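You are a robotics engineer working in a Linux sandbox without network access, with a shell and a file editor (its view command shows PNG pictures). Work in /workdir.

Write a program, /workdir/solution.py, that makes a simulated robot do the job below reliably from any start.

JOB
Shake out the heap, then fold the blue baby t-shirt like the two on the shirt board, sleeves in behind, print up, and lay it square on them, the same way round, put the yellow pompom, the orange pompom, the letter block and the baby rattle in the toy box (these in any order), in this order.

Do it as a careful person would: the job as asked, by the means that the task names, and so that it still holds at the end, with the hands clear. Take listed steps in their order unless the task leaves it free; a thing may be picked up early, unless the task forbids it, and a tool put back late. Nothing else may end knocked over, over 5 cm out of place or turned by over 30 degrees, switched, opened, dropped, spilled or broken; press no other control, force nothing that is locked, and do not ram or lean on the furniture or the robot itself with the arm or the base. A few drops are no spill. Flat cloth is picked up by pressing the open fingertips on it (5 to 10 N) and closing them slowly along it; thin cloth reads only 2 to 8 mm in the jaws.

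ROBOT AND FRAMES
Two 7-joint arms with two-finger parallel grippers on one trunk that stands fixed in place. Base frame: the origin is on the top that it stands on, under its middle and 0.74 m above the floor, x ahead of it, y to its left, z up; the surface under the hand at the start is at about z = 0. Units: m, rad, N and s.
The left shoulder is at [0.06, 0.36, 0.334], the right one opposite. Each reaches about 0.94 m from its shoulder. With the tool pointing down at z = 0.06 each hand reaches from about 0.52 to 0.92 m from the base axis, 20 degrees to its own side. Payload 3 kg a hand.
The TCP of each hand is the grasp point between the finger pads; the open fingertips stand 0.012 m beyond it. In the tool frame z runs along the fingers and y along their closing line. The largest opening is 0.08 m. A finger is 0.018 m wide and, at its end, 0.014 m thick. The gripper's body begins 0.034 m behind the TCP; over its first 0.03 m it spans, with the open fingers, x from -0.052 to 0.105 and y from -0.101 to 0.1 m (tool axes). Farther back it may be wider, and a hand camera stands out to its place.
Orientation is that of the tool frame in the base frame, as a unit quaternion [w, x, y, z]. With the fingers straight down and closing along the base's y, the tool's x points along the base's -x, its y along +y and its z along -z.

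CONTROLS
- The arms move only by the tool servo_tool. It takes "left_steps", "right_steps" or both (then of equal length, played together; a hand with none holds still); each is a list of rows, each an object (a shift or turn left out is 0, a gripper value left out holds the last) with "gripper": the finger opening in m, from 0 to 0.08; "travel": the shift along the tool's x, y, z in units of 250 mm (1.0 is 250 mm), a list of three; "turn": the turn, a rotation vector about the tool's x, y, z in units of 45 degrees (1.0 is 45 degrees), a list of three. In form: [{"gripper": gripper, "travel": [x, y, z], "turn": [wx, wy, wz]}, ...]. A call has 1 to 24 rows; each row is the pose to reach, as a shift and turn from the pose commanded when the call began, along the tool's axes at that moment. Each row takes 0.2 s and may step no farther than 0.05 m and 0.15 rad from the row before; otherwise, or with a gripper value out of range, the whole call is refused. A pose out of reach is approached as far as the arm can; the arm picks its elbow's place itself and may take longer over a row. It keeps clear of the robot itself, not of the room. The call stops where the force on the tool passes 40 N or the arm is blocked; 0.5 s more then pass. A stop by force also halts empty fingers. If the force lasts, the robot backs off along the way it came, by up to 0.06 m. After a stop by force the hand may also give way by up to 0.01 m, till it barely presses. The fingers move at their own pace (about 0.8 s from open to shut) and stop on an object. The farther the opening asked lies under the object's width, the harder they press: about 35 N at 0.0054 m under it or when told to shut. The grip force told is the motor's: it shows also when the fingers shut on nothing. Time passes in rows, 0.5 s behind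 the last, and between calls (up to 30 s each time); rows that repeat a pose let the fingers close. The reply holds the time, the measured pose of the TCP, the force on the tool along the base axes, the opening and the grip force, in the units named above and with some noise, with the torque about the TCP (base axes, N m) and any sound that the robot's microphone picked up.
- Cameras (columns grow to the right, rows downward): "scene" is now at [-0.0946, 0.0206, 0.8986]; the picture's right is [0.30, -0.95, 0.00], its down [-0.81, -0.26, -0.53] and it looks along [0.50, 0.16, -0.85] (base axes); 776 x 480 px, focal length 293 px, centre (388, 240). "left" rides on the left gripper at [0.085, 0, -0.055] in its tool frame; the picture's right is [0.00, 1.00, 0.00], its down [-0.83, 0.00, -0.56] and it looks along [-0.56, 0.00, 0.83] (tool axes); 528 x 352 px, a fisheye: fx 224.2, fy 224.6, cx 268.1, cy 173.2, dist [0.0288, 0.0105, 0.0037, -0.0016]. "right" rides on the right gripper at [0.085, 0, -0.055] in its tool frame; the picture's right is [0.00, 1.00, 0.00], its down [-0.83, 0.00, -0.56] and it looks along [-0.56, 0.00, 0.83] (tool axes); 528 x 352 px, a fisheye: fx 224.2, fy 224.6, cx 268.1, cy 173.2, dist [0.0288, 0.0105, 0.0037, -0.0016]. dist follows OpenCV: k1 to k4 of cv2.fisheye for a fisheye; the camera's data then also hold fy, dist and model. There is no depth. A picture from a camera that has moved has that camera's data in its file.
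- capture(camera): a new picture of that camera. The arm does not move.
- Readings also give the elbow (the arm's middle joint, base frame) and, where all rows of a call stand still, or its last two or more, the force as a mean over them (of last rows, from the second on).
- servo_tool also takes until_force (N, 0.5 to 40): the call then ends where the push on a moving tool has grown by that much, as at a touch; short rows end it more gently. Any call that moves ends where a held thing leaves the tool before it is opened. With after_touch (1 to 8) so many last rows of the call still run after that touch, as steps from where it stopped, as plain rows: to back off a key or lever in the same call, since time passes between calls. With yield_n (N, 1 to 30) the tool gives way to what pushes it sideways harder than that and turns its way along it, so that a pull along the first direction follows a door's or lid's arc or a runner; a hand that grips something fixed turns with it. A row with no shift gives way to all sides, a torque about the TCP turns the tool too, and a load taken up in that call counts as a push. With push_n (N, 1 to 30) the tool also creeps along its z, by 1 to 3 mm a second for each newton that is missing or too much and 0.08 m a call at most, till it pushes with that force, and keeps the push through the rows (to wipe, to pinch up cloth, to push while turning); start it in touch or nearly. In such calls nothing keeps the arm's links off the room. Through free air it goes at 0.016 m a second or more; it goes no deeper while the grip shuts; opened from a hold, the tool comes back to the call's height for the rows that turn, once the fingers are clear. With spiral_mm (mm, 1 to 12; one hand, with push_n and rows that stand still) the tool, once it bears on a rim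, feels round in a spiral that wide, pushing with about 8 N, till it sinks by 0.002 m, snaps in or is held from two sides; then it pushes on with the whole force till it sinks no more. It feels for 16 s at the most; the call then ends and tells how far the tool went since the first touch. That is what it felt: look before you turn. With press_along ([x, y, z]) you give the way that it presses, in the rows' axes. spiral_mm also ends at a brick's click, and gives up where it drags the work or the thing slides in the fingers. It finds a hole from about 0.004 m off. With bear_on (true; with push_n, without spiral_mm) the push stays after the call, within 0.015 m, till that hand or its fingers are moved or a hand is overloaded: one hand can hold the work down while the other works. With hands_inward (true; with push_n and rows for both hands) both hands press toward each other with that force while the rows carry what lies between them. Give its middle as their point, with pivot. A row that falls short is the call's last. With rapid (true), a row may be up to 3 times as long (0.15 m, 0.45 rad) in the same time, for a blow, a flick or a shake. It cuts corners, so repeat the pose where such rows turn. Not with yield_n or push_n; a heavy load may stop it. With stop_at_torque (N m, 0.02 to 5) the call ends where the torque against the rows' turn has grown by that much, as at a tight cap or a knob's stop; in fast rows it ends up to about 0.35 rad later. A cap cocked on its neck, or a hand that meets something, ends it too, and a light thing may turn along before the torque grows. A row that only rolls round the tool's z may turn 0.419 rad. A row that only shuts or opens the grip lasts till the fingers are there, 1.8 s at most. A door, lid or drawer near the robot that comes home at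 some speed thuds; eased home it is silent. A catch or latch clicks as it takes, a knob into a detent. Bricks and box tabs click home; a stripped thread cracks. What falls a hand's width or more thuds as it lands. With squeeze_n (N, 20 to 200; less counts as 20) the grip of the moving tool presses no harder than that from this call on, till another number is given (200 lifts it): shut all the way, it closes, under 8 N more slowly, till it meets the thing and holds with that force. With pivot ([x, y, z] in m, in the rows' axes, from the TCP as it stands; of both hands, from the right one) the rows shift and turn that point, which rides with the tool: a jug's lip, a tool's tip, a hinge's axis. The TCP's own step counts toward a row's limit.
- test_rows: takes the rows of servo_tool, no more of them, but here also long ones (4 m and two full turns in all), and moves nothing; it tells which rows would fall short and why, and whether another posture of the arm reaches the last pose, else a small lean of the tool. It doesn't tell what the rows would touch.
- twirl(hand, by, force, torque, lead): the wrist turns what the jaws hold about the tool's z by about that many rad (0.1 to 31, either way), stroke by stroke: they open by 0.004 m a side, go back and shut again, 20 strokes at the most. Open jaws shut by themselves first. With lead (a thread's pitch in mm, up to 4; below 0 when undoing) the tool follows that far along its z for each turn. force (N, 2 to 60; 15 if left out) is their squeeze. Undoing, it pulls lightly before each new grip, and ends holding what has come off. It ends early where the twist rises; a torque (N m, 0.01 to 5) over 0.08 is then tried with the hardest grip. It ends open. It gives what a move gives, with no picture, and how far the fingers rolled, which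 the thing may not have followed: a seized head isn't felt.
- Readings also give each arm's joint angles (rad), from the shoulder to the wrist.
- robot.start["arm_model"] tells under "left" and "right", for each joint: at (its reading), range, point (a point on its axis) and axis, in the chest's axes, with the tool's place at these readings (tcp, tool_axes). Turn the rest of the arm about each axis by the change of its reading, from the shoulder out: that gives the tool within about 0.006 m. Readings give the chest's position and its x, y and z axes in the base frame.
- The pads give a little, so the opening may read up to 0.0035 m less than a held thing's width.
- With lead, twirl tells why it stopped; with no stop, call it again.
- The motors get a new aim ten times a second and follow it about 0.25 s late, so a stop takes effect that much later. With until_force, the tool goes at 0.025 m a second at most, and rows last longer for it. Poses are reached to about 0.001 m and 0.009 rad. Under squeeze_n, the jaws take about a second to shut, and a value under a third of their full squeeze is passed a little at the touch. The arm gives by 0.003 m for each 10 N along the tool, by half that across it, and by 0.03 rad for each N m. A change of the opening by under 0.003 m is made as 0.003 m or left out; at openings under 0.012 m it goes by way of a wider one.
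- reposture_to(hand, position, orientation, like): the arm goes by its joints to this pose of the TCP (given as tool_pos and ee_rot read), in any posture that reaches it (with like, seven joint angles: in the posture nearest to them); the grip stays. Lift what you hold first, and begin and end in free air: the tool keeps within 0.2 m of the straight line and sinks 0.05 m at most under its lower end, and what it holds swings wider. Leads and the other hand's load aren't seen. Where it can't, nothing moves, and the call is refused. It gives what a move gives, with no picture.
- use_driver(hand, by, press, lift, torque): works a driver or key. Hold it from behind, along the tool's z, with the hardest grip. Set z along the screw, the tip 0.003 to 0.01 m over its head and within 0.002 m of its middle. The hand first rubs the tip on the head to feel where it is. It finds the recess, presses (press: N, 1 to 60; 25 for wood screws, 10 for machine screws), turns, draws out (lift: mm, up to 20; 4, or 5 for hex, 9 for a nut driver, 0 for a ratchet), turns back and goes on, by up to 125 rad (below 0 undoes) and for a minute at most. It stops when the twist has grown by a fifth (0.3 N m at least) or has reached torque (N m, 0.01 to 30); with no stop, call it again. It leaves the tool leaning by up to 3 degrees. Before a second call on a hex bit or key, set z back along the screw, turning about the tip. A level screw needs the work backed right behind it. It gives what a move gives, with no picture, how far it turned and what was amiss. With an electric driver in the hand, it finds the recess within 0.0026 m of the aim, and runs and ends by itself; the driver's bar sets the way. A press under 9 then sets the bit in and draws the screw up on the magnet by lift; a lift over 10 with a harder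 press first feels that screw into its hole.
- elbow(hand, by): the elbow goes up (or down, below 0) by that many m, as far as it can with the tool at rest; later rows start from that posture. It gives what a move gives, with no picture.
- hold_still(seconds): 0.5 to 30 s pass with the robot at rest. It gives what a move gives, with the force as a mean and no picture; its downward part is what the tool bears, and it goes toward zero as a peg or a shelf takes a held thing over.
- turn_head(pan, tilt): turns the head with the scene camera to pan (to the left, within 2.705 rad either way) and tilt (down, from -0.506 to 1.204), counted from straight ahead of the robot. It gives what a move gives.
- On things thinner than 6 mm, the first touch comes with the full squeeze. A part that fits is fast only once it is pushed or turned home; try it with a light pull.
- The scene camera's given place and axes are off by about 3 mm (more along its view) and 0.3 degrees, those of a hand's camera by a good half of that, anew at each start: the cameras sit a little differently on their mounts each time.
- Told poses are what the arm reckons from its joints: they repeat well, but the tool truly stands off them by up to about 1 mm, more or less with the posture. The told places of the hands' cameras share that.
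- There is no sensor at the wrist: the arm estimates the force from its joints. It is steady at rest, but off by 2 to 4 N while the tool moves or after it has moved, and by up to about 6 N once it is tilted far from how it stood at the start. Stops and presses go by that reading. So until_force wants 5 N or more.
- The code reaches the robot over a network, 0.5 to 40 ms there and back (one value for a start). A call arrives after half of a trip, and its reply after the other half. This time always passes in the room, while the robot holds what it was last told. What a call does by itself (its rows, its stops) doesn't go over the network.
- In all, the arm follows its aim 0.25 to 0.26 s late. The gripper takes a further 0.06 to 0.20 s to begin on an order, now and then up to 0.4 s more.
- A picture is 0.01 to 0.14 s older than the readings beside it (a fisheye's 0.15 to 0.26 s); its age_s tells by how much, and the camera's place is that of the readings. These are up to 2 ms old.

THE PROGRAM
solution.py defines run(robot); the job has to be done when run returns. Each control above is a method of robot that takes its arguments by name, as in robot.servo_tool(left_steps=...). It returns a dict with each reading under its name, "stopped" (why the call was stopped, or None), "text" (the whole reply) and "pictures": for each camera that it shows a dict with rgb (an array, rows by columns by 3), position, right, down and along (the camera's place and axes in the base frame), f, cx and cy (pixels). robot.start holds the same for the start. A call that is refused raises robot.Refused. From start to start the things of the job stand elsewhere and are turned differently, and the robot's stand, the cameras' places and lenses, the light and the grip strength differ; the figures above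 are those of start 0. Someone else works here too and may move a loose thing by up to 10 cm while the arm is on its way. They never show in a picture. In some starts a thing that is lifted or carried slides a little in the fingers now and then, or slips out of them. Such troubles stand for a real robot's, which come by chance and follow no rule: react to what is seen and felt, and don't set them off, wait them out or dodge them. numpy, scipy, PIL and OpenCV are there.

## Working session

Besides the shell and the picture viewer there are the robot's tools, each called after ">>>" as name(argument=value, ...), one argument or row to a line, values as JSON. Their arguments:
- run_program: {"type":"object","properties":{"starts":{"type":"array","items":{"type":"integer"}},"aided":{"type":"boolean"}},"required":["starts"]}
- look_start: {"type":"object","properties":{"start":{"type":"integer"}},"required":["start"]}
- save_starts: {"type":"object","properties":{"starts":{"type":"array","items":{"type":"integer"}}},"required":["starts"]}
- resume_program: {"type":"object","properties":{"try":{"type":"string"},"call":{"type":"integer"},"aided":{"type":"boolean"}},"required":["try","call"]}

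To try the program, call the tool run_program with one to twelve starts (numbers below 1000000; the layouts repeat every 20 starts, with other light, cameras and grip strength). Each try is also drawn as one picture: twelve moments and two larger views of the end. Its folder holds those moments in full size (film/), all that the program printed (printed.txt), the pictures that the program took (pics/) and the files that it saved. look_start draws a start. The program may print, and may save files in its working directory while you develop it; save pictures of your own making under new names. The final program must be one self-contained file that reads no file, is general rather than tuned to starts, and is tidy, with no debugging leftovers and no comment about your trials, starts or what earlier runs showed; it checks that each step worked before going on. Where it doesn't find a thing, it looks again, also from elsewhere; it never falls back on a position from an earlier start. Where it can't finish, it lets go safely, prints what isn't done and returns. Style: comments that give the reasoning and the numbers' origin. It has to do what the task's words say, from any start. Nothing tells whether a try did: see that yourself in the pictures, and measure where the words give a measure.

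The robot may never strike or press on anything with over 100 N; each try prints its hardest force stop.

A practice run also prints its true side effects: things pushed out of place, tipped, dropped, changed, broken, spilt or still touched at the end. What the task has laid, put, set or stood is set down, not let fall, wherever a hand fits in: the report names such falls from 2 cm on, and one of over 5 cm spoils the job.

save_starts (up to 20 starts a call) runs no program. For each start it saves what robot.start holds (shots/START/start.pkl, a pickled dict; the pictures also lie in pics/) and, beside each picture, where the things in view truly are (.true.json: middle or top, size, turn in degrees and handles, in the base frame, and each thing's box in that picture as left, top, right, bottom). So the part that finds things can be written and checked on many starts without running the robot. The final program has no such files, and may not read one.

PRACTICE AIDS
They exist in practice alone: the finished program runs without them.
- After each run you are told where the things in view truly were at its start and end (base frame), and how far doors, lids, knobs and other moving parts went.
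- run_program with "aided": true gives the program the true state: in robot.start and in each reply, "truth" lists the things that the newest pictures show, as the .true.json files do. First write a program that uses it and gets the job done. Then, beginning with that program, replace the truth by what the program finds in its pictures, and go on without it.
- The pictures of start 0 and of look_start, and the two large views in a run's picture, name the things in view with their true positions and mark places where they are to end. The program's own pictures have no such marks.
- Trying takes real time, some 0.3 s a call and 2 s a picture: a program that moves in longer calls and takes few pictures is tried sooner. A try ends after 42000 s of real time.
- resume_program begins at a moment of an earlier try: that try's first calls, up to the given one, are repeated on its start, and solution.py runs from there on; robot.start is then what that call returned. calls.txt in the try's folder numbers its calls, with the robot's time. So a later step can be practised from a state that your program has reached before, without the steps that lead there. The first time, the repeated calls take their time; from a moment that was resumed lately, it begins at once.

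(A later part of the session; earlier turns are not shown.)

```bash
cd /workdir; cat src/50_desk.py src/55_model.py
```

```text
# ---------------------------------------------------------------- the room to work in

# The outposts of a hand in tool axes: the underside of the gripper's body and of its camera, and the wrist.
OUTPOSTS = np.array([(x, y, -0.034) for x in (-0.022, 0.022) for y in np.linspace(-0.1, 0.1, 7)]
                    + [(x, y, -0.040) for x in (0.07, 0.105) for y in (-0.03, 0.03)]
                    + [(*(0.07 * unit(k * np.pi / 3)), -0.28) for k in range(6)])


def gap_to(place, sides, points):
    """How far points lie outside a rectangle (below 0: inside)."""
    over = np.abs(place.own(points)) - np.asarray(sides) / 2
    return length(np.maximum(over, 0)) + np.minimum(over.max(-1), 0)


def room_among(blocks, points, z):
    """The gap from points at height z to the nearest block, given as place, sides and top.

    Heights are known better than places, so a gap over a block counts threefold.
    """
    return np.min([np.maximum(gap_to(place, sides, points), 3 * (z - top)) for place, sides, top in blocks], 0)


def hand_room(room, pose, shifts=np.zeros(2)):
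    """The least gap round a hand, or one such gap for each of many shifts of its pose."""
    points = np.r_[pose.at, pose.z] + OUTPOSTS @ pose.axes().T
    return room(points[:, :2] + shifts[..., None, :], points[:, 2]).min(-1)


class Desk:
    """What stands round the free middle of the desk, as blocks with a height."""

    def __init__(self, box, pile, tub_side):
        self.box, self.pile = box, pile
        # The box stands at the far end of the toy board, and the tub, 0.2 deep, between it and the wall.
        self.toy_board = Place(box.world((-0.09, 0)), box.heading)
        self.wall = box.at[0] + 0.305
        self.fixed = [(Place((self.wall - 0.105, tub_side + 0.135), 0), (0.21, 0.27), TUB_RIM),
                      (Place((self.wall + 0.5, 0), 0), (1, 3), 2),
                      (Place((0, 0), 0), (0.18, 0.2), 2),
                      (pile, PILE_SIZE, PILE_TOP)]
        feet = [(Place(foot, 0), (0.16, 0.18), 0.3) for foot in SHOULDER.values()]
        blocks = [*self.fixed, *feet, (self.toy_board, (0.35, 0.2), BOX_RIM)]
        # Planning asks for the room at millions of points, so it is kept in a table.
        self.table = room_among(blocks, GRID[::2, ::2], np.arange(0, 0.09, CELL)[:, None, None])
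        # The lane is a strip along x for laying the bunched shirt, which is up to 0.3 wide.
        ys = np.arange(box.at[1], pile.at[1], -0.01)
        strips = np.stack(np.meshgrid(np.arange(0.25, 0.56, 0.03), ys), -1)
        self.lane = ys[np.minimum(self.room(strips, 0).min(1), 0.175).argmax()]

    def room(self, points, z):
        cells = np.broadcast_arrays(np.divide(z, CELL), *np.moveaxis((CORNER - points) / (2 * CELL), -1, 0))
        return self.table[tuple(np.clip(np.round(c).astype(int), 0, n - 1) for c, n in zip(cells, self.table.shape))]


def survey(rig):
    """Park the arms and find the box and the pile, from the head first and then from the hands."""
    rig.call('turn_head', pan=-0.15, tilt=1.05)
    rig.park()
    scene = rig.picture('scene')
    box, pile = find_box([scene]), find_pile([scene])
    for x in (0.42, 0.34, 0.5):
        if box is None:
            rig.move({'left': Pose((x, 0.32), 0.38, -np.pi / 2)}, rest=1)
            box = find_box([rig.picture('left')])
        if pile is None:
            rig.move({'right': overhead('right', np.array([x, -0.48]), 0.45)}, rest=1)
            pile = find_pile([rig.picture('right')])
    if box is None or pile is None:
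        raise GiveUp('the toy box was not found' if box is None else 'the pile of folded shirts was not found')
    return Desk(box, pile, find_tub_side([scene], box))


# ---------------------------------------------------------------- the shirt's shape

# The shirt's own axes: the first runs from the hem to the collar, the second across. The outline
# was measured on the shirt lying flat: hem, side, armpit, sleeve, shoulder, neck.
HALF_SHIRT = np.array([(0, 0), (0, 0.128), (0.192, 0.130), (0.181, 0.180), (0.249, 0.215), (0.304, 0.117),
                       (0.341, 0.048), (0.331, 0.028), (0.328, 0)])
SHIRT = Outline(np.vstack([HALF_SHIRT, HALF_SHIRT[-2:0:-1] * (1, -1)]))
SHIRT_LENGTH, PRINT_AT = 0.341, np.array([0.22, 0])
# Folded, it has the fold at one end and the collar at the other.
BUNDLE = Outline([(-0.089, -0.078), (0.073, -0.085), (0.089, -0.048), (0.078, 0), (0.089, 0.048), (0.073, 0.085), (-0.089, 0.078)])

BITE = 0.022            # a pinch takes in this much cloth from the edge

# The strip is as wide as the pile. It tapers a little, so that the lower half hides behind the upper.
SIDE_CREASE = np.array([(0, 0.072), (0.32, 0.079)])
SIDE_GRIPS = np.array([(0.022, 0.128 - BITE), (0.232, 0.206 - BITE)])
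# The cross fold leaves as much as the pile is long, after its bend has taken up some 0.01.
CROSS_CREASE = np.array([(0.156, 0), (0.156, 1)])
CROSS_GRIPS = np.array([(BITE, 0.06), (BITE, -0.06)])


class Hold:
    """Two points by which the shirt hangs open, because it lies to one side of their line."""

    def __init__(self, *grips):
        self.grips = np.array(grips)
        line = Place(self.grips.mean(0), bearing(self.grips[1] - self.grips[0]) + np.pi / 2)
        if line.own((SHIRT_LENGTH / 2, 0))[0] > 0:
            line.heading += np.pi
        ahead, aside = line.own(SHIRT.points).T
        self.out, self.drop = line.heading, -ahead.min()
        near = (ahead > -0.06) & (np.abs(aside) < length(self.grips[1] - self.grips[0]) / 2 + 0.035)
        self.edge, self.half = Outline(SHIRT.polygon, near), aside[near] > 0

    def find(self, places, blob):
        """A place of the shirt at which its own edge shows round both points, or None."""
        # Pleats may have drawn this edge a few cm toward the rest of the shirt.
        for place in places + [self.edge.settle(place, blob, within=0.04) for place in places[:1]]:
            shown = self.edge.shown(place, blob)
            if (min(shown[self.half].mean(), shown[~self.half].mean()) > (0.5 if self is HEM else 0.4)
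                    and beyond(blob.polygon, place.world(self.grips)).max() < 0.008):
                return place
        return None


# Hung from the hem, the shirt lands smooth. The other holds serve to bring the hem free.
HEM = Hold((BITE, 0.112), (BITE, -0.112))
HOLDS = [HEM, Hold((0.288, 0.105), (0.288, -0.105)), Hold(*SIDE_GRIPS), Hold(*SIDE_GRIPS * (1, -1))]


def print_is_up(place, blob):
    # A flap may cover most of the duck; its head alone is some 80 cells.
    return (length(place.own(GRID[blob.view.duck() & blob.hull().mask]) - PRINT_AT) < 0.045).sum() > 25


def lies_flat(place, blob):
    """Nothing sticks out and the body lies open. The sleeves may be curled, since they go inside."""
    missing = beyond(blob.polygon, place.world(SHIRT.points))
    along, across = np.abs(SHIRT.points).T
    body, collar = (along < 0.16) | (across < 0.11), along > 0.31
    return (SHIRT.shown(place, blob)[body].mean() > 0.75 and beyond(SHIRT.polygon, place.own(blob.rim)).max() < 0.025
            and missing[body].max() < 0.022 and missing[collar].max() < 0.013)


def span(place, blob, first=-1.0, last=1.0):
    """The least and greatest own coordinates of a blob, within a stretch along its first axis."""
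    own = place.own(blob.points)
    own = own[(own[:, 0] > first) & (own[:, 0] < last)]
    if not len(own):
        raise Setback('the shirt is not where it was left')
    return np.percentile(own, [0.3, 99.7], axis=0)


def mirrored(points, crease):
    line = Place(crease[0], bearing(crease[1] - crease[0]))
    return line.world(line.own(points) * (1, -1))


# ---------------------------------------------------------------- planning for two hands

PINCH_OPENING = 0.04    # so the outer finger lands beside the cloth and sweeps the edge up
PINCH_HEIGHT = FINGERTIP + 0.003
LAY_HEIGHT = FINGERTIP + 0.008      # laid cloth is let go just over its two layers
DRAG = 0.025            # laid cloth is drawn on by this much, which pulls it straight
WIPE = 0.03             # the opened jaws go on by this much, which lays the held edge down
# Leaning the hands makes room between the arms. In a pinch both fingertips have to stay level.
PINCH_LEANS = np.array([0, 0.15, -0.15, 0.3, -0.3])
FREE_LEANS = np.vstack([(0, 0), *(lean * unit(np.arange(8) * np.pi / 4) for lean in (0.2, 0.4))])
MOST_CROSSING = 1.8


def crossing(points):
    """How far the line from the right hand to the left is turned from that of the shoulders."""
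    return wrap(bearing(points[0] - points[1]) - np.pi / 2)


def left_first(points):
    return points if points[0, 1] > points[1, 1] else points[::-1]


def points_of(poses):
    return np.array([poses[hand].at for hand in HANDS])


def astride(pose, out):
    """The open hand's pose for a pinch: its inner finger stands where the shut jaws will."""
    return pose.but(at=pose.at + unit(out) * PINCH_OPENING / 2, grip=PINCH_OPENING)


class Planner:
    """Chooses poses and places by their cost: 0 with room to spare, else the squares of the lacking gaps.

    Pairs of points list the left hand's first. With `shifts`, a cost is given for each shift of the whole.
    """

    def __init__(self, desk):
        self.desk = desk

    def leaning(self, poses, leans, shifts, then=()):
        """The cost of two poses at their best leans, and these; `then` is where the hands go on to."""
        own = [np.stack([lack(hand_room(self.desk.room, poses[hand].but(lean=lean), shifts), 0.012) + 0.001 * lean @ lean
                         for lean in leans], -1) + 0.01 * lack(-abs(wrist_turn(hand, poses[hand])), 0.1 - WRIST_RANGE)
               for hand in HANDS]
        cost = own[0][..., :, None] + own[1][..., None, :]
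        for points in (points_of(poses), *then):
            left, right = (point + shifts[..., None, :] + WRIST * leans for point in points)
            cost = cost + strain(left[..., :, None, :], right[..., None, :, :], poses['left'].z)
        best = np.unravel_index(cost.argmin(), cost.shape)[-2:]
        return cost.min((-1, -2)), dict(zip(HANDS, leans[list(best)]))

    def pinch(self, points, out, shifts=np.zeros(2), then=()):
        """The cost and the poses of a pinch at an edge that faces `out`; the cameras are turned outward."""
        facing = out + np.pi / 2 * np.sign(wrap(bearing(points[0] - points[1]) - out))
        poses = {'left': Pose(points[0], PINCH_HEIGHT, facing + np.pi), 'right': Pose(points[1], PINCH_HEIGHT, facing)}
        cost, leans = self.leaning(each(poses, lambda pose: astride(pose, out)), np.outer(PINCH_LEANS, unit(facing)), shifts, then)
        return cost, {hand: poses[hand].but(lean=leans[hand]) for hand in HANDS}

    def carried(self, poses, points, z, shifts=np.zeros(2)):
        """The cost and the poses of two hands that have gone to other points, turning with their line."""
        turn = crossing(points) - crossing(points_of(poses))
        poses = {hand: Pose(at, z, poses[hand].facing + turn) for hand, at in zip(HANDS, points)}
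        cost, leans = self.leaning(poses, FREE_LEANS, shifts)
        return cost, {hand: poses[hand].but(lean=leans[hand]) for hand in HANDS}

    def takings(self, place, hold, shifts=np.zeros(2)):
        """The ways to take a hold, as cost, poses and which hand has which point of the shirt."""
        return [(*self.pinch(place.world(grips), place.heading + hold.out, shifts), grips)
                for grips in (hold.grips, hold.grips[::-1]) if abs(crossing(place.world(grips))) < MOST_CROSSING]

    def fold(self, grips, crease, shifts=np.zeros(2)):
        """The cost, the poses, the crease and the outward bearing for carrying two points over a crease."""
        out = bearing(grips[0] - mirrored(grips[0], crease))
        ways = [self.pinch(points, out, shifts, then=[mirrored(points, crease)])
                for points in (grips, grips[::-1]) if abs(crossing(points)) < MOST_CROSSING]
        return np.min([way[0] for way in ways], 0), min(ways, key=lambda way: way[0].min())[1], crease, out

    def side_fold(self, place, side, shifts=np.zeros(2)):
        return self.fold(place.world(SIDE_GRIPS * (1, side)), place.world(SIDE_CREASE * (1, side)), shifts)

    def overlap(self, place, shifts, wanted):
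        return lack(self.desk.room(place.world(SHIRT.points[::3]) + shifts[..., None, :], 0.002).min(-1), wanted)

    def folding(self, place, shifts=np.zeros(2)):
        """The cost of folding the shirt where it lies."""
        return (self.overlap(place, shifts, 0.012) + sum(self.side_fold(place, side, shifts)[0] for side in (1, -1))
                + self.fold(place.world(CROSS_GRIPS), place.world(CROSS_CREASE), shifts)[0])

    def landings(self, hold, grips, poses, flips):
        """Where to lay a held shirt, best first, as cost, place, the hands' last points and their way.

        The hem has to be easy to take there, and after a hold by the hem the folding counts most.
        """
        xs, ys = np.arange(0.3, 0.56, 0.02), self.desk.lane + np.arange(-0.14, 0.11, 0.01)
        middles, found = np.stack(np.meshgrid(xs, ys), -1).reshape(-1, 2), []
        for flip, heading in itertools.product(flips, np.radians(np.arange(0, 360, 10))):
            place, face = Place(-SHIRT_LENGTH / 2 * unit(heading), heading), -1 if flip else 1
            ends, way = place.world(grips * (1, face)), unit(heading + face * hold.out)
            if abs(crossing(ends)) > MOST_CROSSING:
                continue
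            hem = np.min([taking[0] for taking in self.takings(place, HEM, middles)], 0)
            cost = self.folding(place, middles) + 0.3 * hem if hold is HEM else self.overlap(place, middles, 0.012) + hem
            cost += self.overlap(place, middles - DRAG * way, 0.005) + 0.001 * self.overlap(place, middles, 0.1)
            cost += self.carried(poses, ends - (hold.drop + 2 * DRAG) * way, hold.drop + 0.1, middles)[0]
            cost += self.carried(poses, ends, LAY_HEIGHT, middles)[0]
            best = middles[cost.argmin()]
            found.append((cost.min(), Place(place.at + best, heading), ends + best, way))
        return sorted(found, key=lambda landing: landing[0])

    def spread(self, poses, middle, line, apart, z):
        return self.carried(poses, middle + np.outer((0.5, -0.5), apart * unit(line + np.pi / 2)), z)[1]

    def laying(self, poses, ends, way, drop):
        """The hands' paths from a hold to hanging behind the landing, and from there down onto it."""
        start, height = points_of(poses), drop + 0.11
        first, last, apart = crossing(start), crossing(ends), length(start[0] - start[1])
        here, there = start.mean(0), ends.mean(0)
        behind = there - (drop + 2 * DRAG) * way
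        # The hands keep their distance while their line turns, so the cloth stays spread.
        lifting = [(here + t * (behind - here), first + t * (last - first), height)
                   for t in np.linspace(0, 1, 2 + int(abs(last - first) / 0.4))]
        # Going down as fast as ahead lays the cloth without drawing it; the last stretch draws it straight.
        laying = [(behind, last, drop + 0.035), (there - DRAG * way, last, LAY_HEIGHT + 0.02), (there, last, LAY_HEIGHT)]
        stages = [each(poses, lambda pose: pose.but(z=max(pose.z, 0.08)))]
        stages += [self.spread(poses, middle, line, apart, z) for middle, line, z in lifting + laying]
        return [{hand: [stage[hand] for stage in part] for hand in HANDS} for part in (stages[:-3], stages[-3:])]
```

```bash
cd /workdir; cat src/60_shirt.py
```

```text
# ---------------------------------------------------------------- handling the shirt

def edge_near(on_cloth, at, out, bite, slide):
    """A point near `at` that lies `bite` inside an edge facing `out`; it may slide along that edge."""
    runs, found = np.arange(-0.06, 0.05, 0.002), []
    for aside in np.arange(-slide, slide + 0.001, 0.005):
        ray = Place(at, out).world(np.column_stack([runs, np.full(len(runs), aside)]))
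        # The middle half of a finger has to be on the cloth.
        inside = np.all([on_cloth(ray + side * unit(out + np.pi / 2)) for side in (-0.004, 0.004)], 0)
        last = len(runs) - 1 - inside[::-1].argmax()
        if 8 <= last < len(runs) - 1 and inside[last - 8:last].all():
            # The edge of a corner that is tucked under falls back faster than this allows for.
            found.append((runs[last] - 0.7 * abs(aside), ray[last] - bite * unit(out)))
    if not found:
        raise Setback('the edge of the shirt is no longer where it was seen')
    return max(found, key=lambda option: option[0])[1]


class Shirt:
    """Everything that is done to the blue shirt."""

    def __init__(self, rig, desk):
        self.rig, self.desk, self.plan = rig, desk, Planner(desk)
        self.holding, self.shaken, self.tolerated = set(), False, 0.02 ** 2

    # ---- looking

    def seen_by(self, cameras, z=0.004):
        blob = TopView([self.rig.picture(camera) for camera in cameras], z).shirt()
        if blob is None:
            raise Setback('the shirt is not in view')
        return blob

    def look(self):
        """The shirt from the head, with the arms out of the way; failing that, from a hand."""
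        self.rig.park()
        try:
            return self.seen_by(['scene'])
        except Setback:
            self.rig.move({'left': Pose((0.3, 0.2), 0.45, -0.5), 'right': Pose((0.3, -0.3), 0.45, 0)}, rest=1)
            return self.seen_by(HANDS)

    def look_closely(self, place):
        """The whole shirt from both hands, one over each end; their cameras are the better aligned."""
        ends = left_first(place.world([(0.02, 0), (0.31, 0)]))
        self.rig.aim_for(self.plan.carried(self.plan.pinch(ends, place.heading + np.pi / 2)[1], ends, 0.27)[1], rest=1)
        return self.seen_by(HANDS, 0.006)

    # ---- handling cloth

    def pinch(self, blob, poses, out, ground=0.0, bite=BITE, slide=0.03):
        """Pinch the edge of the cloth at one or two poses, which were planned on `blob`.

        A last look from just above puts them right; the correction is given back as a function of points.
        """
        self.rig.move(each(poses, lambda pose: astride(pose, out).raised(ground + 0.14)), rest=1)
        near = self.seen_by(poses, ground + 0.004)
        known = Outline(blob.polygon - blob.centre)
        shift = known.settle(Place(blob.centre, 0), near)
        if np.mean(np.abs(beyond(known.polygon, shift.own(near.rim))) < 0.008) < 0.6:
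            shift = Place(blob.centre, 0)

        def corrected(points):
            return shift.world(points - blob.centre)

        def on_cloth(points):
            return np.where(near.view.sees(points), beyond(near.polygon, points), beyond(known.polygon, shift.own(points))) < 0

        out += shift.heading
        poses = each(poses, lambda pose: pose.but(at=edge_near(on_cloth, corrected(pose.at), out, bite, slide),
                                                  facing=pose.facing + shift.heading))
        self.rig.move(each(poses, lambda pose: astride(pose, out).raised(ground + 0.045)))
        self.rig.feel_down(each(poses, lambda pose: astride(pose, out).raised(ground + 0.006)))
        # The hand follows the closing jaws so that the inner finger stands still and drags nothing.
        paths = {}
        for hand in poses:
            start = self.rig.pose(hand)
            paths[hand] = [start.but(at=start.at - unit(out) * t * PINCH_OPENING / 2, grip=(1 - t) * PINCH_OPENING)
                           for t in (0, 0, 0.2, 0.4, 0.6, 0.8, 1)]
        self.holding |= set(poses)
        self.rig.play(paths, push_n=7)
        self.rig.grip(dict.fromkeys(poses, 0))
        self.check_hold()
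        return {hand: pose.but(z=self.rig.pose(hand).z, grip=0) for hand, pose in poses.items()}, corrected

    def check_hold(self):
        # Empty jaws read 0; the thinnest hold reads 0.0015.
        if any(self.rig.opening(hand) < 0.0007 for hand in self.holding):
            raise Setback('the cloth is not in the jaws')

    def carry(self, goals, **options):
        self.rig.move(goals, **options)
        self.check_hold()

    def release(self, hands, way=np.zeros(2), room=None):
        """Let go, and wipe the edge that stood in the jaws down along `way`, as far as there is room."""
        self.rig.grip({hand: self.rig.opening(hand) + 0.014 for hand in hands})
        self.holding -= set(hands)
        room, goals = room or self.desk.room, {}
        for hand in hands:
            pose, runs = self.rig.pose(hand), np.linspace(0, WIPE, 7)[:, None] * way
            # The leading finger ends 0.025 ahead of the TCP.
            free = (hand_room(room, pose, runs) > 0.002) & (room(pose.at + runs + 0.025 * way, pose.z - FINGERTIP) > 0.004)
            pose = pose.but(at=pose.at + runs[max(np.cumprod(free).sum() - 1, 0)])
            goals[hand] = [pose, pose, pose.but(z=pose.z + 0.04), pose.but(z=pose.z + 0.09, grip=PINCH_OPENING)]
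        self.rig.aim_for(goals, step=0.03)

    def shake(self, times):
        """Jerk the hands down and up by 0.08, as fast as rows go."""
        paths = {}
        for hand in self.holding:
            pose = self.rig.pose(hand)
            paths[hand] = [pose.but(z=pose.z - 0.08), pose] * times + [pose]
        self.rig.play(paths, rapid=True)
        self.check_hold()

    def put_down(self):
        """After a setback: free the hands, laying what still hangs in them down along the lane."""
        held = [hand for hand in self.holding if self.rig.opening(hand) > 0.0007 and self.rig.pose(hand).z > 0.1][:1]
        free = [hand for hand in HANDS if hand not in held]
        self.holding = set()
        self.rig.grip(dict.fromkeys(free, PINCH_OPENING))
        self.rig.park(free)
        for hand in held:
            pose, facing = self.rig.pose(hand), -0.6 if hand == 'left' else 0.6
            self.rig.aim_for({hand: [pose.but(z=0.45, lean=(0, 0)), Pose((0.53, self.desk.lane), 0.45, facing),
                                     Pose((0.3, self.desk.lane), 0.06, facing)]})
            self.release([hand])

    # ---- shaking out

    def pinch_tip(self, hand, blob, merit, bite=BITE):
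        """Pinch the shirt at the best point of its rim that the hand has room for."""
        tried = []
        for point in blob.rim[np.argsort(-merit(blob.rim))]:
            if any(length(point - other) < 0.025 for other in tried):
                continue
            tried.append(point)
            out = bearing(point - blob.points[length(blob.points - point) < 0.045].mean(0))
            at = point - bite * unit(out)
            pose = Pose(at, PINCH_HEIGHT, facing_for(hand, at, out, like=-0.5 if hand == 'left' else 0.4))
            start = astride(pose, out)
            if (hand_room(self.desk.room, start) > 0.004 and self.desk.room(start.at, 0.005) > -0.004
                    and self.rig.reaches({hand: [start.raised(0.14), start, pose]})):
                return self.pinch(blob, {hand: pose}, out, bite=bite, slide=0.015)[0][hand]
        raise Setback('no edge of the shirt can be reached')

    def loosen(self, blob):
        """Lift the heap by its rim, shake it and draw it toward the robot: a corner trails farthest."""
        lane = self.desk.lane
        self.rig.move({'left': Pose(blob.centre - 0.02 * unit(-0.5), 0.28, -0.5, PINCH_OPENING)}, rest=1)
        blob = self.seen_by(['left'], 0.012)
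        # A deep grip would lift the heap as a clump, so the point that stands out most is taken.
        pose = self.pinch_tip('left', blob, lambda rim: length(rim - blob.centre), bite=0.03)
        # From corner to corner the shirt is 0.43 long.
        high = Pose((0.45, lane + 0.02), 0.53, -0.6)
        self.carry({'left': [pose.but(z=0.15), high]})
        self.shake(3)
        self.shaken = True
        self.carry({'left': [high.but(at=(0.53, lane), z=0.45), high.but(at=(0.53, lane), z=0.36), high.but(at=(0.21, lane), z=0.04)]})
        self.release(['left'])

    def stretch_out(self, blob, toward):
        """Hang the shirt from the corner that lies farthest `toward`, then from that and the lowest one.

        Laid down from there it is smooth, with at most a fold along the line between the two.
        """
        lane, far = self.desk.lane, min(self.desk.wall - 0.11, 0.65)
        pose = self.pinch_tip('right', blob, lambda rim: rim @ unit(toward))
        high, low = Pose((0.27, lane), 0.55, 0.3), Pose((far, lane), 0.05, 0)
        self.carry({'right': [pose.but(z=0.15), high]})
        self.shake(3)
        self.carry({'right': [high.but(at=(0.22, lane), z=0.44), low]})
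        poses = {'left': self.pinch_tip('left', self.seen_by(['scene'], 0.008), lambda rim: -rim[:, 0]), 'right': low}
        # The left hand swings away from the right arm; then both draw apart till the cloth is taut.
        apart, middle, line = length(poses['left'].at - low.at), np.array([0.45, lane + 0.1]), 0.9
        hanging = self.plan.spread(poses, middle, line, apart - 0.02, 0.36)
        self.carry({hand: [poses[hand].but(z=0.1, at=poses[hand].at - (0.01 * (hand == 'right'), 0)), hanging[hand]] for hand in HANDS})
        poses = self.tauten(hanging, min(apart + 0.05, 0.4))
        # It is planned for as if held by the sleeves, when most of it hangs under the hands.
        hold = Hold(*[(0.235, side * length(poses['left'].at - poses['right'].at) / 2) for side in (1, -1)])
        for cost, target, ends, way in self.plan.landings(hold, hold.grips, poses, (False, True))[:12]:
            lifting, laying = self.plan.laying(poses, ends, way, hold.drop)
            if self.rig.reaches({hand: lifting[hand] + laying[hand] for hand in HANDS}):
                note('stretch to', target.world((0.17, 0)), np.degrees(target.heading).round(), 'cost', np.sqrt(cost).round(3))
                return self.lay(poses, ends, way, hold.drop)
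        raise Setback('there is no room to lay the shirt down')

    def tauten(self, poses, most):
        """Draw the hands apart till the cloth pulls, or to the most that can lie between them."""
        line = poses['left'].at - poses['right'].at
        if most - length(line) < 0.006:
            return poses
        step, signs = unit(bearing(line)), {'left': 0.5, 'right': -0.5}
        goals = {hand: poses[hand].but(at=poses[hand].at + signs[hand] * (most - length(line)) * step) for hand in HANDS}
        slack = 0.008 if self.rig.play(self.rig.paths(goals, 0.008, 0.1), until_force=5) else 0
        self.check_hold()
        return {hand: poses[hand].but(at=self.rig.pose(hand).at - signs[hand] * slack * step) for hand in HANDS}

    # ---- laying out flat, print down

    def lay(self, poses, ends, way, drop, width=0):
        """Lift the shirt, draw out pleats till the hands are `width` apart, shake it and lay it down."""
        lifting = self.plan.laying(poses, ends, way, drop)[0]
        self.carry(lifting)
        poses = self.tauten({hand: lifting[hand][-1] for hand in HANDS}, width)
        self.shake(2)
        self.carry(self.plan.laying(poses, ends, way, drop)[1], step=0.035)
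        self.release(HANDS, way)

    def lay_out(self, place, blob, hold):
        """Take a hold and lay the shirt anew, from the hem with the print down; False if there is no way to."""
        flips, out, options = [print_is_up(place, blob)] if hold is HEM else [False, True], place.heading + hold.out, []
        for cost, poses, grips in self.plan.takings(place, hold):
            starts = each(poses, lambda pose: astride(pose, out))
            if (min(hand_room(self.desk.room, pose) for pose in starts.values()) > -0.004
                    and self.rig.reaches(each(starts, lambda pose: [pose.raised(0.14), pose]))):
                options += [(cost + more, *landing, poses) for more, *landing in self.plan.landings(hold, grips, poses, flips)[:8]]
        for cost, target, ends, way, poses in sorted(options, key=lambda option: option[0]):
            lifting, laying = self.plan.laying(poses, ends, way, hold.drop)
            starts = each(poses, lambda pose: astride(pose, out))
            if self.rig.reaches({hand: [starts[hand].raised(0.14), starts[hand], *lifting[hand], *laying[hand]] for hand in HANDS}):
                self.tolerated = (np.sqrt(self.plan.folding(target)) + 0.02) ** 2
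                note('lay_out', HOLDS.index(hold), 'flips', flips, 'from', place.world((0.17, 0)), np.degrees(place.heading).round(), 'to', target.world((0.17, 0)), np.degrees(target.heading).round(), 'cost', np.sqrt(cost).round(3), 'crossing', np.degrees([crossing(points_of(poses)), crossing(ends)]).round())
                self.lay(self.pinch(blob, poses, out)[0], ends, way, hold.drop, length(ends[0] - ends[1]))
                return True
        note('no way for hold', HOLDS.index(hold), len(options))
        return False

    def open_out(self):
        """Shake the shirt out and bring it to lie flat and print down; gives its place."""
        taken, tried_at = [], dict.fromkeys(HOLDS, np.inf)
        for _ in range(ROUNDS):
            try:
                blob = self.look()
                places = SHIRT.find(blob)
                place, flat = places[0], lies_flat(places[0], blob)
                # A fold across the shirt lets either end match the outline, so close rivals count too.
                places = [rival for rival in places if SHIRT.score(rival, blob) > 0.55 * SHIRT.score(place, blob)]
                note('open_out: area', round(blob.area, 4), 'shown', SHIRT.shown(place, blob).mean().round(2), 'flat', flat, 'up', print_is_up(place, blob), 'holds', [HOLDS.index(h) for h in HOLDS if h.find(places, blob)], 'cost', np.sqrt(self.plan.folding(place)).round(3), 'at', place.world((0.17, 0)), np.degrees(place.heading).round())
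                if self.shaken and flat and not print_is_up(place, blob) and self.plan.folding(place) < self.tolerated:
                    return place
                # Even folded twice the shirt covers more than this.
                heaped = not self.shaken or blob.area < 0.035
                # A hold that has just left the shirt rumpled comes last; one that failed isn't taken on the same lie.
                for hold in [] if heaped or len(taken) > 4 else sorted(HOLDS, key=lambda hold: [hold] == taken[-1:] and not flat):
                    free = length(blob.centre - tried_at[hold]) > 0.004 and hold.find(places, blob)
                    tried_at[hold] = blob.centre
                    if free and self.lay_out(free, blob, hold):
                        taken.append(hold)
                        break
                else:
                    taken = []
                    if heaped:
                        self.loosen(blob)
                        blob = self.look()
                    self.stretch_out(blob, 0 if heaped else np.pi / 2)
                tried_at = dict.fromkeys(HOLDS, np.inf)
            except Setback as setback:
                report(setback)
                self.put_down()
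        raise GiveUp('the shirt could not be laid out flat')

    # ---- folding

    def arcs(self, poses, crease, layers):
        """The paths of pinched cloth over a crease to its mirror image, flat enough to leave it slack."""
        goals = {}
        for hand, pose in poses.items():
            end = mirrored(pose.at, crease)
            middle, rise = (pose.at + end) / 2, max(0.4 * length(end - pose.at), RISE)
            # Each layer of the shirt lies about 0.005 thick.
            low = FINGERTIP + 0.005 * (layers + 1)
            goals[hand] = [pose.but(at=middle + (pose.at - middle) * np.cos(t), z=pose.z + (low - pose.z) * t / np.pi + rise * np.sin(t))
                           for t in np.linspace(0, np.pi, 7)[1:]]
        return goals

    def turn_over(self, blob, poses, crease, out, layers, slide):
        poses, corrected = self.pinch(blob, poses, out, slide=slide)
        for h in HANDS: self.rig.picture(h)  # dev
        self.carry(self.arcs(poses, corrected(crease), layers), step=0.03)
        for h in HANDS: self.rig.picture(h)  # dev
        self.release(HANDS, -unit(out))

    def fold_sides(self, place):
        """Turn both sides in, sleeves and all; gives the place and the look of the strip."""
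        blob = self.look_closely(place)
        place = SHIRT.settle(place, blob)
        for layers, side in enumerate((1, -1), 1):
            self.turn_over(blob, *self.plan.side_fold(place, side)[1:], layers + 1, slide=0.02)
            blob = self.look_closely(place)
            edges = np.array([np.max(side * span(place, blob, a, a + 0.06)[:, 1]) for a in np.arange(0, 0.3, 0.06)])
            note('side', side, 'edges', edges, 'length', span(place, blob)[:, 0])
            if edges.max() > 0.13:
                raise Setback('a side of the shirt did not fold in straight')
        return place, blob

    def fold_across(self, place, blob):
        """Bring the hem up to the collar; gives the place of the bundle, whose print is underneath."""
        hem, collar = span(place, blob)[:, 0]
        low, high = span(place, blob, hem + 0.005, hem + 0.03)[:, 1]
        crease = place.world(CROSS_CREASE + ((hem + collar - SHIRT_LENGTH) / 2, 0))
        out, self_note = place.heading + np.pi, note('hem', hem, low, high)
        # Leaning apart, the hands come as close as 0.105.
        grips = left_first(place.world([(hem + BITE, (low + high + side * max(high - low - 0.026, 0.105)) / 2) for side in (1, -1)]))
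        planned = self.plan.fold(grips, crease)[1]
        apart = unit(bearing(planned['left'].at - planned['right'].at))
        for fresh, leans in itertools.product((False, True), ((0.3, 0.3), (0.36, 0.36), (0.2, 0.36), (0.36, 0.2), (0.2, 0.2))):
            if fresh and leans == (0.3, 0.3):
                self.rig.park()
            poses = {hand: planned[hand].but(lean=lean * apart) for hand, lean in zip(HANDS, (leans[0], -leans[1]))}
            arcs = self.arcs(poses, crease, 4)
            if self.rig.reaches({hand: [astride(poses[hand], out).raised(0.14), astride(poses[hand], out), *arcs[hand]] for hand in HANDS}):
                note('cross', fresh, leans, [hand_room(self.desk.room, astride(p, out)).round(3) for p in poses.values()])
                self.turn_over(blob, poses, crease, out, 4, slide=0)
                return Place(place.world((collar - PILE_SIZE[0] / 2, 0)), place.heading)
        raise Setback('the hem cannot be reached')

    # ---- onto the pile

    def measure_bundle(self, place, ground):
        """Look down on the folded shirt from the right hand; gives its place, its sides and the blob."""
        self.rig.move({'right': overhead('right', place.at, ground + 0.27)}, rest=1)
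        blob = self.seen_by(['right'], ground + 0.012)
        if not blob.whole:
            raise Setback('the folded shirt is not where it was left')
        place = BUNDLE.settle(Place(blob.centre, place.heading), blob)
        low, high = span(place, blob)
        note('bundle', place.world((low + high) / 2), np.degrees(place.heading).round(1), 'sides', high - low, 'fill', round(blob.area / np.prod(high - low), 2))
        return Place(place.world((low + high) / 2), place.heading), high - low, blob

    def find_pile_again(self):
        for shift in (0, 0.08, -0.06):
            self.rig.aim_for({'right': overhead('right', self.desk.pile.at + (shift, 0), 0.33 + abs(shift))}, rest=1)
            pile = find_pile([self.rig.picture('right')])
            if pile:
                return pile
        raise Setback('the pile of folded shirts was not found')

    def lay_on_pile(self, place, sides, blob, ground, aim, flip):
        """Hang the bundle from the middle of its fold and draw it onto the pile, collar end first.

        The face that leads comes to lie underneath, so the hand's turn decides which face ends on top.
        """
        out, drop = place.heading + np.pi, sides[0] - BITE
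        at, back = place.world((BITE - sides[0] / 2, 0)), unit(aim.heading)
        turn = aim.heading - place.heading + np.pi * flip
        end_at, low = aim.world((BITE - sides[0] / 2, 0)), PILE_TOP + FINGERTIP + 0.015

        def paths(pose, lean):
            end = Pose(end_at, low + 0.04 * lean, pose.facing + turn, 0, lean * unit(bearing(end_at - SHOULDER['right'])))
            behind = end.but(at=end_at + (drop + 2 * DRAG) * back, z=PILE_TOP + drop + 0.06, lean=(0, 0))
            lifting = [pose.but(z=pose.z + 0.04), pose.but(at=pose.at - drop / 2 * unit(out), z=behind.z, lean=(0, 0)), behind]
            return lifting, [behind.but(z=behind.z - 0.025), end.but(at=end_at + DRAG * back, z=end.z + 0.02), end]

        # Close to its own foot the arm gets down only with the tool's top leaning outward.
        for lean, side in itertools.product((0, 0.1, 0.2, 0.3, 0.4, 0.5), (1, -1)):
            first = facing_for('right', at, out)
            pose = Pose(at, ground + FINGERTIP, first + np.pi * (side < 0))
            lifting, laying = paths(pose, lean)
            if (all(abs(wrist_turn('right', p)) < WRIST_RANGE for p in (pose, *laying))
                    and self.rig.reaches({'right': [pose.raised(0.15), pose, *lifting, *laying, laying[-1].but(at=end_at - 0.008 * back)]})):
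                break
        else:
            raise Setback('the pile cannot be reached with the folded shirt')
        note('lay_on_pile lean', lean, 'aim', aim.at, np.degrees(aim.heading).round(1))
        poses, _ = self.pinch(blob, {'right': pose}, out, ground, slide=0)
        lifting, laying = paths(poses['right'], lean)
        self.carry({'right': lifting}, step=0.03, rest=2)
        self.rig.picture('scene'); self.rig.picture('right'); self.rig.picture('left')  # dev
        self.carry({'right': laying}, step=0.025)
        self.rig.picture('scene'); self.rig.picture('right')  # dev
        self.release(['right'], -back, lambda points, z: np.ones(points.shape[:-1]))


ROUNDS, RISE = 6, 0.04
```

```bash
cd /workdir; cat src/70_toys.py dev/log.py dev/e7.py
```

```text
# ---------------------------------------------------------------- the toys

# Where each toy goes in the box (its axes) and the bearing along which the jaws close there. The
# fingers then have room beside every toy in turn; the pompoms, which roll, come last.
SLOTS = {RATTLE: ((0, -0.042), np.pi / 2), BLOCK: ((-0.008, 0.058), 0),
         YELLOW: ((0.04, 0.018), np.pi / 2), ORANGE: ((-0.04, 0.018), np.pi / 2)}
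BOX_INSIDE = BOX_SIZE - 0.006
CARRY_HEIGHT = 0.105    # a held toy hangs up to 0.03 under the TCP and has to clear the rim
RELEASE = 0.013         # the jaws open this much wider than a toy's unsqueezed width to let it go
LEANS = (0, -0.15, 0.15, -0.3, 0.3, -0.45, 0.45)    # about the closing line, so both fingertips stay level


def ease(pose):
    """How easy a pose is for the right arm, on the scale of a gap in m.

    Its wrist, 0.25 up the tool, is best 0.22 or more from the left shoulder and within 0.76 of its own.
    """
    wrist = pose.at + 0.25 * pose.lean
    excess = max(0.22 - length(wrist - SHOULDER['left']), 0) + max(length(wrist - SHOULDER['right']) - 0.76, 0)
    return -0.1 * excess - 0.008 * length(pose.lean) - 0.001 * abs(wrist_turn('right', pose))


def footprint(toy, flare):
    """Points round a held toy and the fingers, with y along the closing line; fingers thicken upward."""
    fingers = edge_points(rectangle(0.018, toy.width + RELEASE + 2 * flare), 0.009)[0]
    if toy in (YELLOW, ORANGE):
        return np.vstack([fingers, toy.sides[0] / 2 * unit(np.arange(12) * np.pi / 6)])
    return np.vstack([fingers, edge_points(rectangle(*toy.sides), 0.009)[0]])


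def gap_to_toys(points, toys):
    gaps = [length(points - place.at) - toy.sides[0] / 2 if toy in (YELLOW, ORANGE) else gap_to(place, toy.sides, points)
            for toy, place in toys.items()]
    return np.min([np.ones(points.shape[:-1]), *gaps], 0).min(-1)


class Toys:
    """The right hand carries the toys, since they lie too near the left arm's foot. The left one watches."""

    def __init__(self, rig, desk):
        self.rig, self.desk, self.box = rig, desk, desk.box
        self.places, self.set_down = {}, {}

    def in_box(self, place):
        return gap_to(self.box, BOX_INSIDE, place.at) < 0

    def ground(self, place):
        if self.in_box(place):
            return BOX_FLOOR
        return TOY_BOARD_TOP if gap_to(self.desk.toy_board, (0.35, 0.2), place.at) < 0 else 0.0

    def overview(self, shift):
        """Find the box and the toys from the right hand; the other cameras fill in what it misses."""
        self.rig.move({'right': Pose(self.box.at + (-0.09, -0.15) + shift, 0.34, np.pi / 2),
                       'left': Pose(self.box.at + (-0.03, 0.33), 0.4, -np.pi / 2, lean=(0, 0.25))}, rest=1)
        box, self.places = None, {}
        for camera in ('right', 'left', 'scene'):
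            pictures = [self.rig.picture(camera)]
            box = box or find_box(pictures)
            self.places = {**find_toys(pictures, box or self.box), **self.places}
            if box and len(self.places) == len(SLOTS):
                break
        if box is None:
            raise Setback('the toy box was not found')
        self.box = box
        # A toy that was felt to land in the box and shows nowhere else lies hidden behind a wall.
        for toy, own in self.set_down.items():
            self.places.setdefault(toy, Place(box.world(own.at), box.heading + own.heading))

    def room(self, others):
        toys = [(place, toy.sides, self.ground(place) + 2 * toy.half_height) for toy, place in others.items()]
        return functools.partial(room_among, [*self.desk.fixed, (self.box, BOX_SIZE, BOX_RIM), *toys])

    def best(self, options, height):
        """Of (merit, pose) pairs, the best pose that the arm can come down to from that height."""
        options = [(merit + ease(pose), pose) for merit, pose in options if abs(wrist_turn('right', pose)) < WRIST_RANGE]
        for _, pose in sorted(options, key=lambda option: -option[0])[:20]:
            if self.rig.reaches({'right': [pose.raised(height), pose]}):
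                return pose
        raise Setback('a toy or its place in the box is out of reach')

    def grasp_pose(self, toy):
        """A pose with room for the hand and for the fingers, which open to 0.011 a side of the toy."""
        place, opening, count = self.places[toy], toy.width + 0.022, {RATTLE: 2, BLOCK: 4}.get(toy, 16)
        others = {other: at for other, at in self.places.items() if other is not toy}
        # The TCP stays high enough for the gripper's body to pass over the box's rim.
        z = self.ground(place) + max(toy.half_height, 0.021) + (0.006 if toy is BLOCK else 0)
        options = []
        for facing, lean in itertools.product(place.heading + 2 * np.pi * np.arange(count) / count, LEANS):
            pose = Pose(place.at, z, facing, opening, lean * unit(facing))
            fingers = Place(pose.at, facing).world(edge_points(rectangle(0.018, opening + 0.04))[0])
            walls = np.abs(gap_to(self.box, BOX_SIZE, fingers)).min()
            if hand_room(self.room(others), pose) > 0.004:
                options.append((min(gap_to_toys(fingers, others), walls, 0.012), pose))
        return self.best(options, 0.14)

    def pick(self, toy):
        """Grasp a toy where the hand's own camera has just seen it; gives the pose of the grasp."""
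        for _ in range(3):
            pose = self.grasp_pose(toy)
            self.rig.move({'right': pose.raised(0.14)}, rest=1)
            seen = find_toys([self.rig.picture('right')], self.box).get(toy)
            if seen is None:
                raise Setback(f'the {toy.name} is no longer where it was seen')
            self.places[toy] = seen
            askew = wrap(seen.heading - pose.facing, np.pi if toy is RATTLE else np.pi / 2) * (toy in (RATTLE, BLOCK))
            if length(seen.at - pose.at) < 0.015 and abs(askew) < 0.3:
                break
        pose = pose.but(at=seen.at, facing=pose.facing + askew, lean=turned(pose.lean, askew))
        self.rig.move({'right': pose.raised(0.075)})
        self.rig.feel_down({'right': pose})
        if self.rig.pose('right').z > pose.z + 0.005:
            raise Setback(f'the hand stopped short of the {toy.name}')
        self.rig.grip({'right': 0})
        # A pompom squeezes to half its width; a block that reads too wide is held by its corners.
        if not self.holds(toy) or self.rig.opening('right') > toy.width + 0.007:
            raise Setback(f'the jaws did not get the {toy.name}')
        return pose.but(grip=0)

    def holds(self, toy):
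        return self.rig.opening('right') > 0.25 * toy.width

    def slot(self, toy, grasp):
        """Where to set the toy down: near its slot, but clear of the walls and of what is in the box."""
        own, closing = SLOTS[toy]
        others = {other: at for other, at in self.places.items() if other is not toy}
        spots = self.box.world(np.stack(np.meshgrid(*[np.arange(-0.064, 0.065, 0.004)] * 2), -1).reshape(-1, 2))
        z, options = grasp.z - self.ground(self.places[toy]) + BOX_FLOOR, []
        # A pompom may be set down at any lean; the others keep near the lean that they were taken at.
        taken = float(grasp.lean @ unit(grasp.facing))
        for quarter in range(4):
            facing = self.box.heading + closing + (quarter + 1) * np.pi / 2
            low, high = (spots[:, None] + turned(footprint(toy, flare), facing) for flare in (0.018, 0.026))
            gap = np.minimum(gap_to_toys(low, others), -gap_to(self.box, BOX_INSIDE, high).max(1))
            merit = np.minimum(gap, 0.007) - 0.05 * length(spots - self.box.world(own)) - 0.003 * (quarter % 2)
            for lean in LEANS if toy in (YELLOW, ORANGE) else taken + np.array([0, -0.12, 0.12]):
                pose = Pose((0, 0), z, facing, 0, lean * unit(facing))
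                merits = np.where(hand_room(self.room(others), pose, spots) > 0.002, merit, -1)
                if merits.max() > -0.02:
                    options.append((merits.max(), pose.but(at=spots[merits.argmax()])))
        return self.best(options, CARRY_HEIGHT)

    def lower(self, pose):
        """Lower a held toy till it touches; gives how far over the pose that was."""
        self.rig.feel_down({'right': pose.raised(pose.z - 0.004)})
        return self.rig.pose('right').z - pose.z

    def let_go(self, opening):
        self.rig.grip({'right': opening})
        self.rig.move({'right': self.rig.pose('right').raised(0.14)})

    def watch(self):
        """The cardboard round the box as the left hand sees it."""
        view = TopView([self.rig.picture('left')], BOX_RIM)
        return (view.cardboard() & view.seen & (gap_to(self.box, BOX_SIZE, GRID) < 0.1)).astype(np.uint8)

    def carry(self, toy):
        self.set_down.pop(toy, None)
        before = cv2.dilate(self.watch(), square(5))
        grasp = self.pick(toy)
        try:
            self.rig.move({'right': grasp.raised(CARRY_HEIGHT)})
            pose = self.slot(toy, grasp)
            self.rig.move({'right': pose.raised(CARRY_HEIGHT)})
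            # The hand hides much of the box now, but a box shifted by 0.02 shows more new cardboard than a toy has.
            if (self.watch() > before).sum() * CELL ** 2 > 0.003:
                raise Setback('the toy box has been moved')
            # A toy that has slid in the fingers touches early, but by less than another toy's height.
            if self.lower(pose) > 0.02 or not self.holds(toy):
                raise Setback(f'the {toy.name} did not get down into the box')
        except Setback:
            if self.holds(toy):
                self.rig.move({'right': [self.rig.pose('right').raised(CARRY_HEIGHT), grasp.raised(CARRY_HEIGHT)]})
                self.lower(grasp)
            raise
        self.set_down[toy] = Place(self.box.own(pose.at), pose.facing - self.box.heading)
        self.let_go(toy.width + RELEASE)

    def put_away(self):
        tries, missing = dict.fromkeys(SLOTS, 0), list(SLOTS)
        shifts = itertools.cycle([(0.06, -0.05), (-0.06, -0.03), (0, 0.04)])
        shift = (0, 0)
        self.rig.park()
        for _ in range(4 * len(SLOTS)):
            try:
                self.overview(shift)
                missing = [toy for toy in SLOTS if toy not in self.places or not self.in_box(self.places[toy])]
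                if not missing:
                    return
                shown = [toy for toy in missing if toy in self.places]
                if not shown:
                    raise Setback('a toy was not found')
                toy = min(shown, key=lambda toy: tries[toy] // 2)
                tries[toy] += 1
                self.carry(toy)
                shift = (0, 0)
            except Setback as setback:
                report(setback)
                self.let_go(0.065)
                self.rig.park()
                shift = next(shifts)
        raise GiveUp('not in the toy box: ' + ', '.join(toy.name for toy in missing))


# ---- development only
import time, json, os
_LOG = open('log.txt', 'a'); _T0 = time.time()
try: LANE = int(os.getcwd().split('start')[-1])
except ValueError: LANE = 0
np.set_printoptions(precision=3, suppress=True, linewidth=200)
def note(*a): print(*a, file=_LOG, flush=True)
_call = Rig.call
_N = [0]
def _logged(self, tool, **kw):
    r = _call(self, tool, **kw); _N[0] += 1; l = self.state
    if tool == 'capture':
        note(f"   #{_N[0]} pic {kw['camera']}")
        for t in r.get('truth', []) or []:
            if 'blue' in t['name']: note('      truth', json.dumps({k: t[k] for k in t if k not in ('name', 'box')}).replace(' ', ''))
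    elif tool == 'test_rows':
        if 'every row' not in r['text']: note(f'   #{_N[0]} test:', r['text'][:230].replace('\n', ' '))
    else:
        hs = [h for h in HANDS if h + '_steps' in kw] or HANDS
        note(f"   #{_N[0]} [{time.time()-_T0:.0f}s t={l['t']:.1f}]", tool if tool != 'servo_tool' else len(kw[hs[0] + '_steps']), *[k for k in kw if 'steps' not in k],
             ' '.join(f"{h[0]}:{np.round(l[h+'_tool_pos'],3).tolist()} Fz{l[h+'_force'][2]:.0f} w{l[h+'_gripper_width']*1000:.1f} e{l[h+'_elbow'][2]:.2f}".replace(', ', ',') for h in hs), (l['stopped'] or '')[:110], 'SHORT' if 'out of reach' in r.get('text','') else '')
    return r
Rig.call = _logged
def report(s): note('SETBACK', str(s)[:300])
import traceback
def run(robot):
    global RISE
    g=Rig(robot); d=survey(g); note('box',d.box.at,d.box.heading,'pile',d.pile.at,d.pile.heading,'lane',d.lane)
    S=Shirt(g,d)
    if LANE%20 in (3,9,12): RISE=0.055; note('HIGH RISE')
    try:
        place=S.open_out()
        note('STAGE sides')
        place,blob=S.fold_sides(place)
        note('STAGE across')
        place=S.fold_across(place,blob)
        g.park()
        note('STAGE pile')
        pile=S.find_pile_again()
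        place,sides,blob=S.measure_bundle(place,0)
        S.lay_on_pile(place,sides,blob,0,pile,True)
        place,sides,blob=S.measure_bundle(pile,PILE_TOP)
        note('on pile',pile.own(place.at),np.degrees(wrap(place.heading-pile.heading)).round(1))
        g.aim_for({'right':Pose(pile.at+(-0.05,0.2),0.1,-np.pi/2+0.3,0.07)},rest=1); g.picture('right')
        g.park(); g.picture('scene')
    except Exception as e:
        note('FAILED',traceback.format_exc()[-600:])
        try: S.put_down()
        except Exception as e: note('put_down',e)
```

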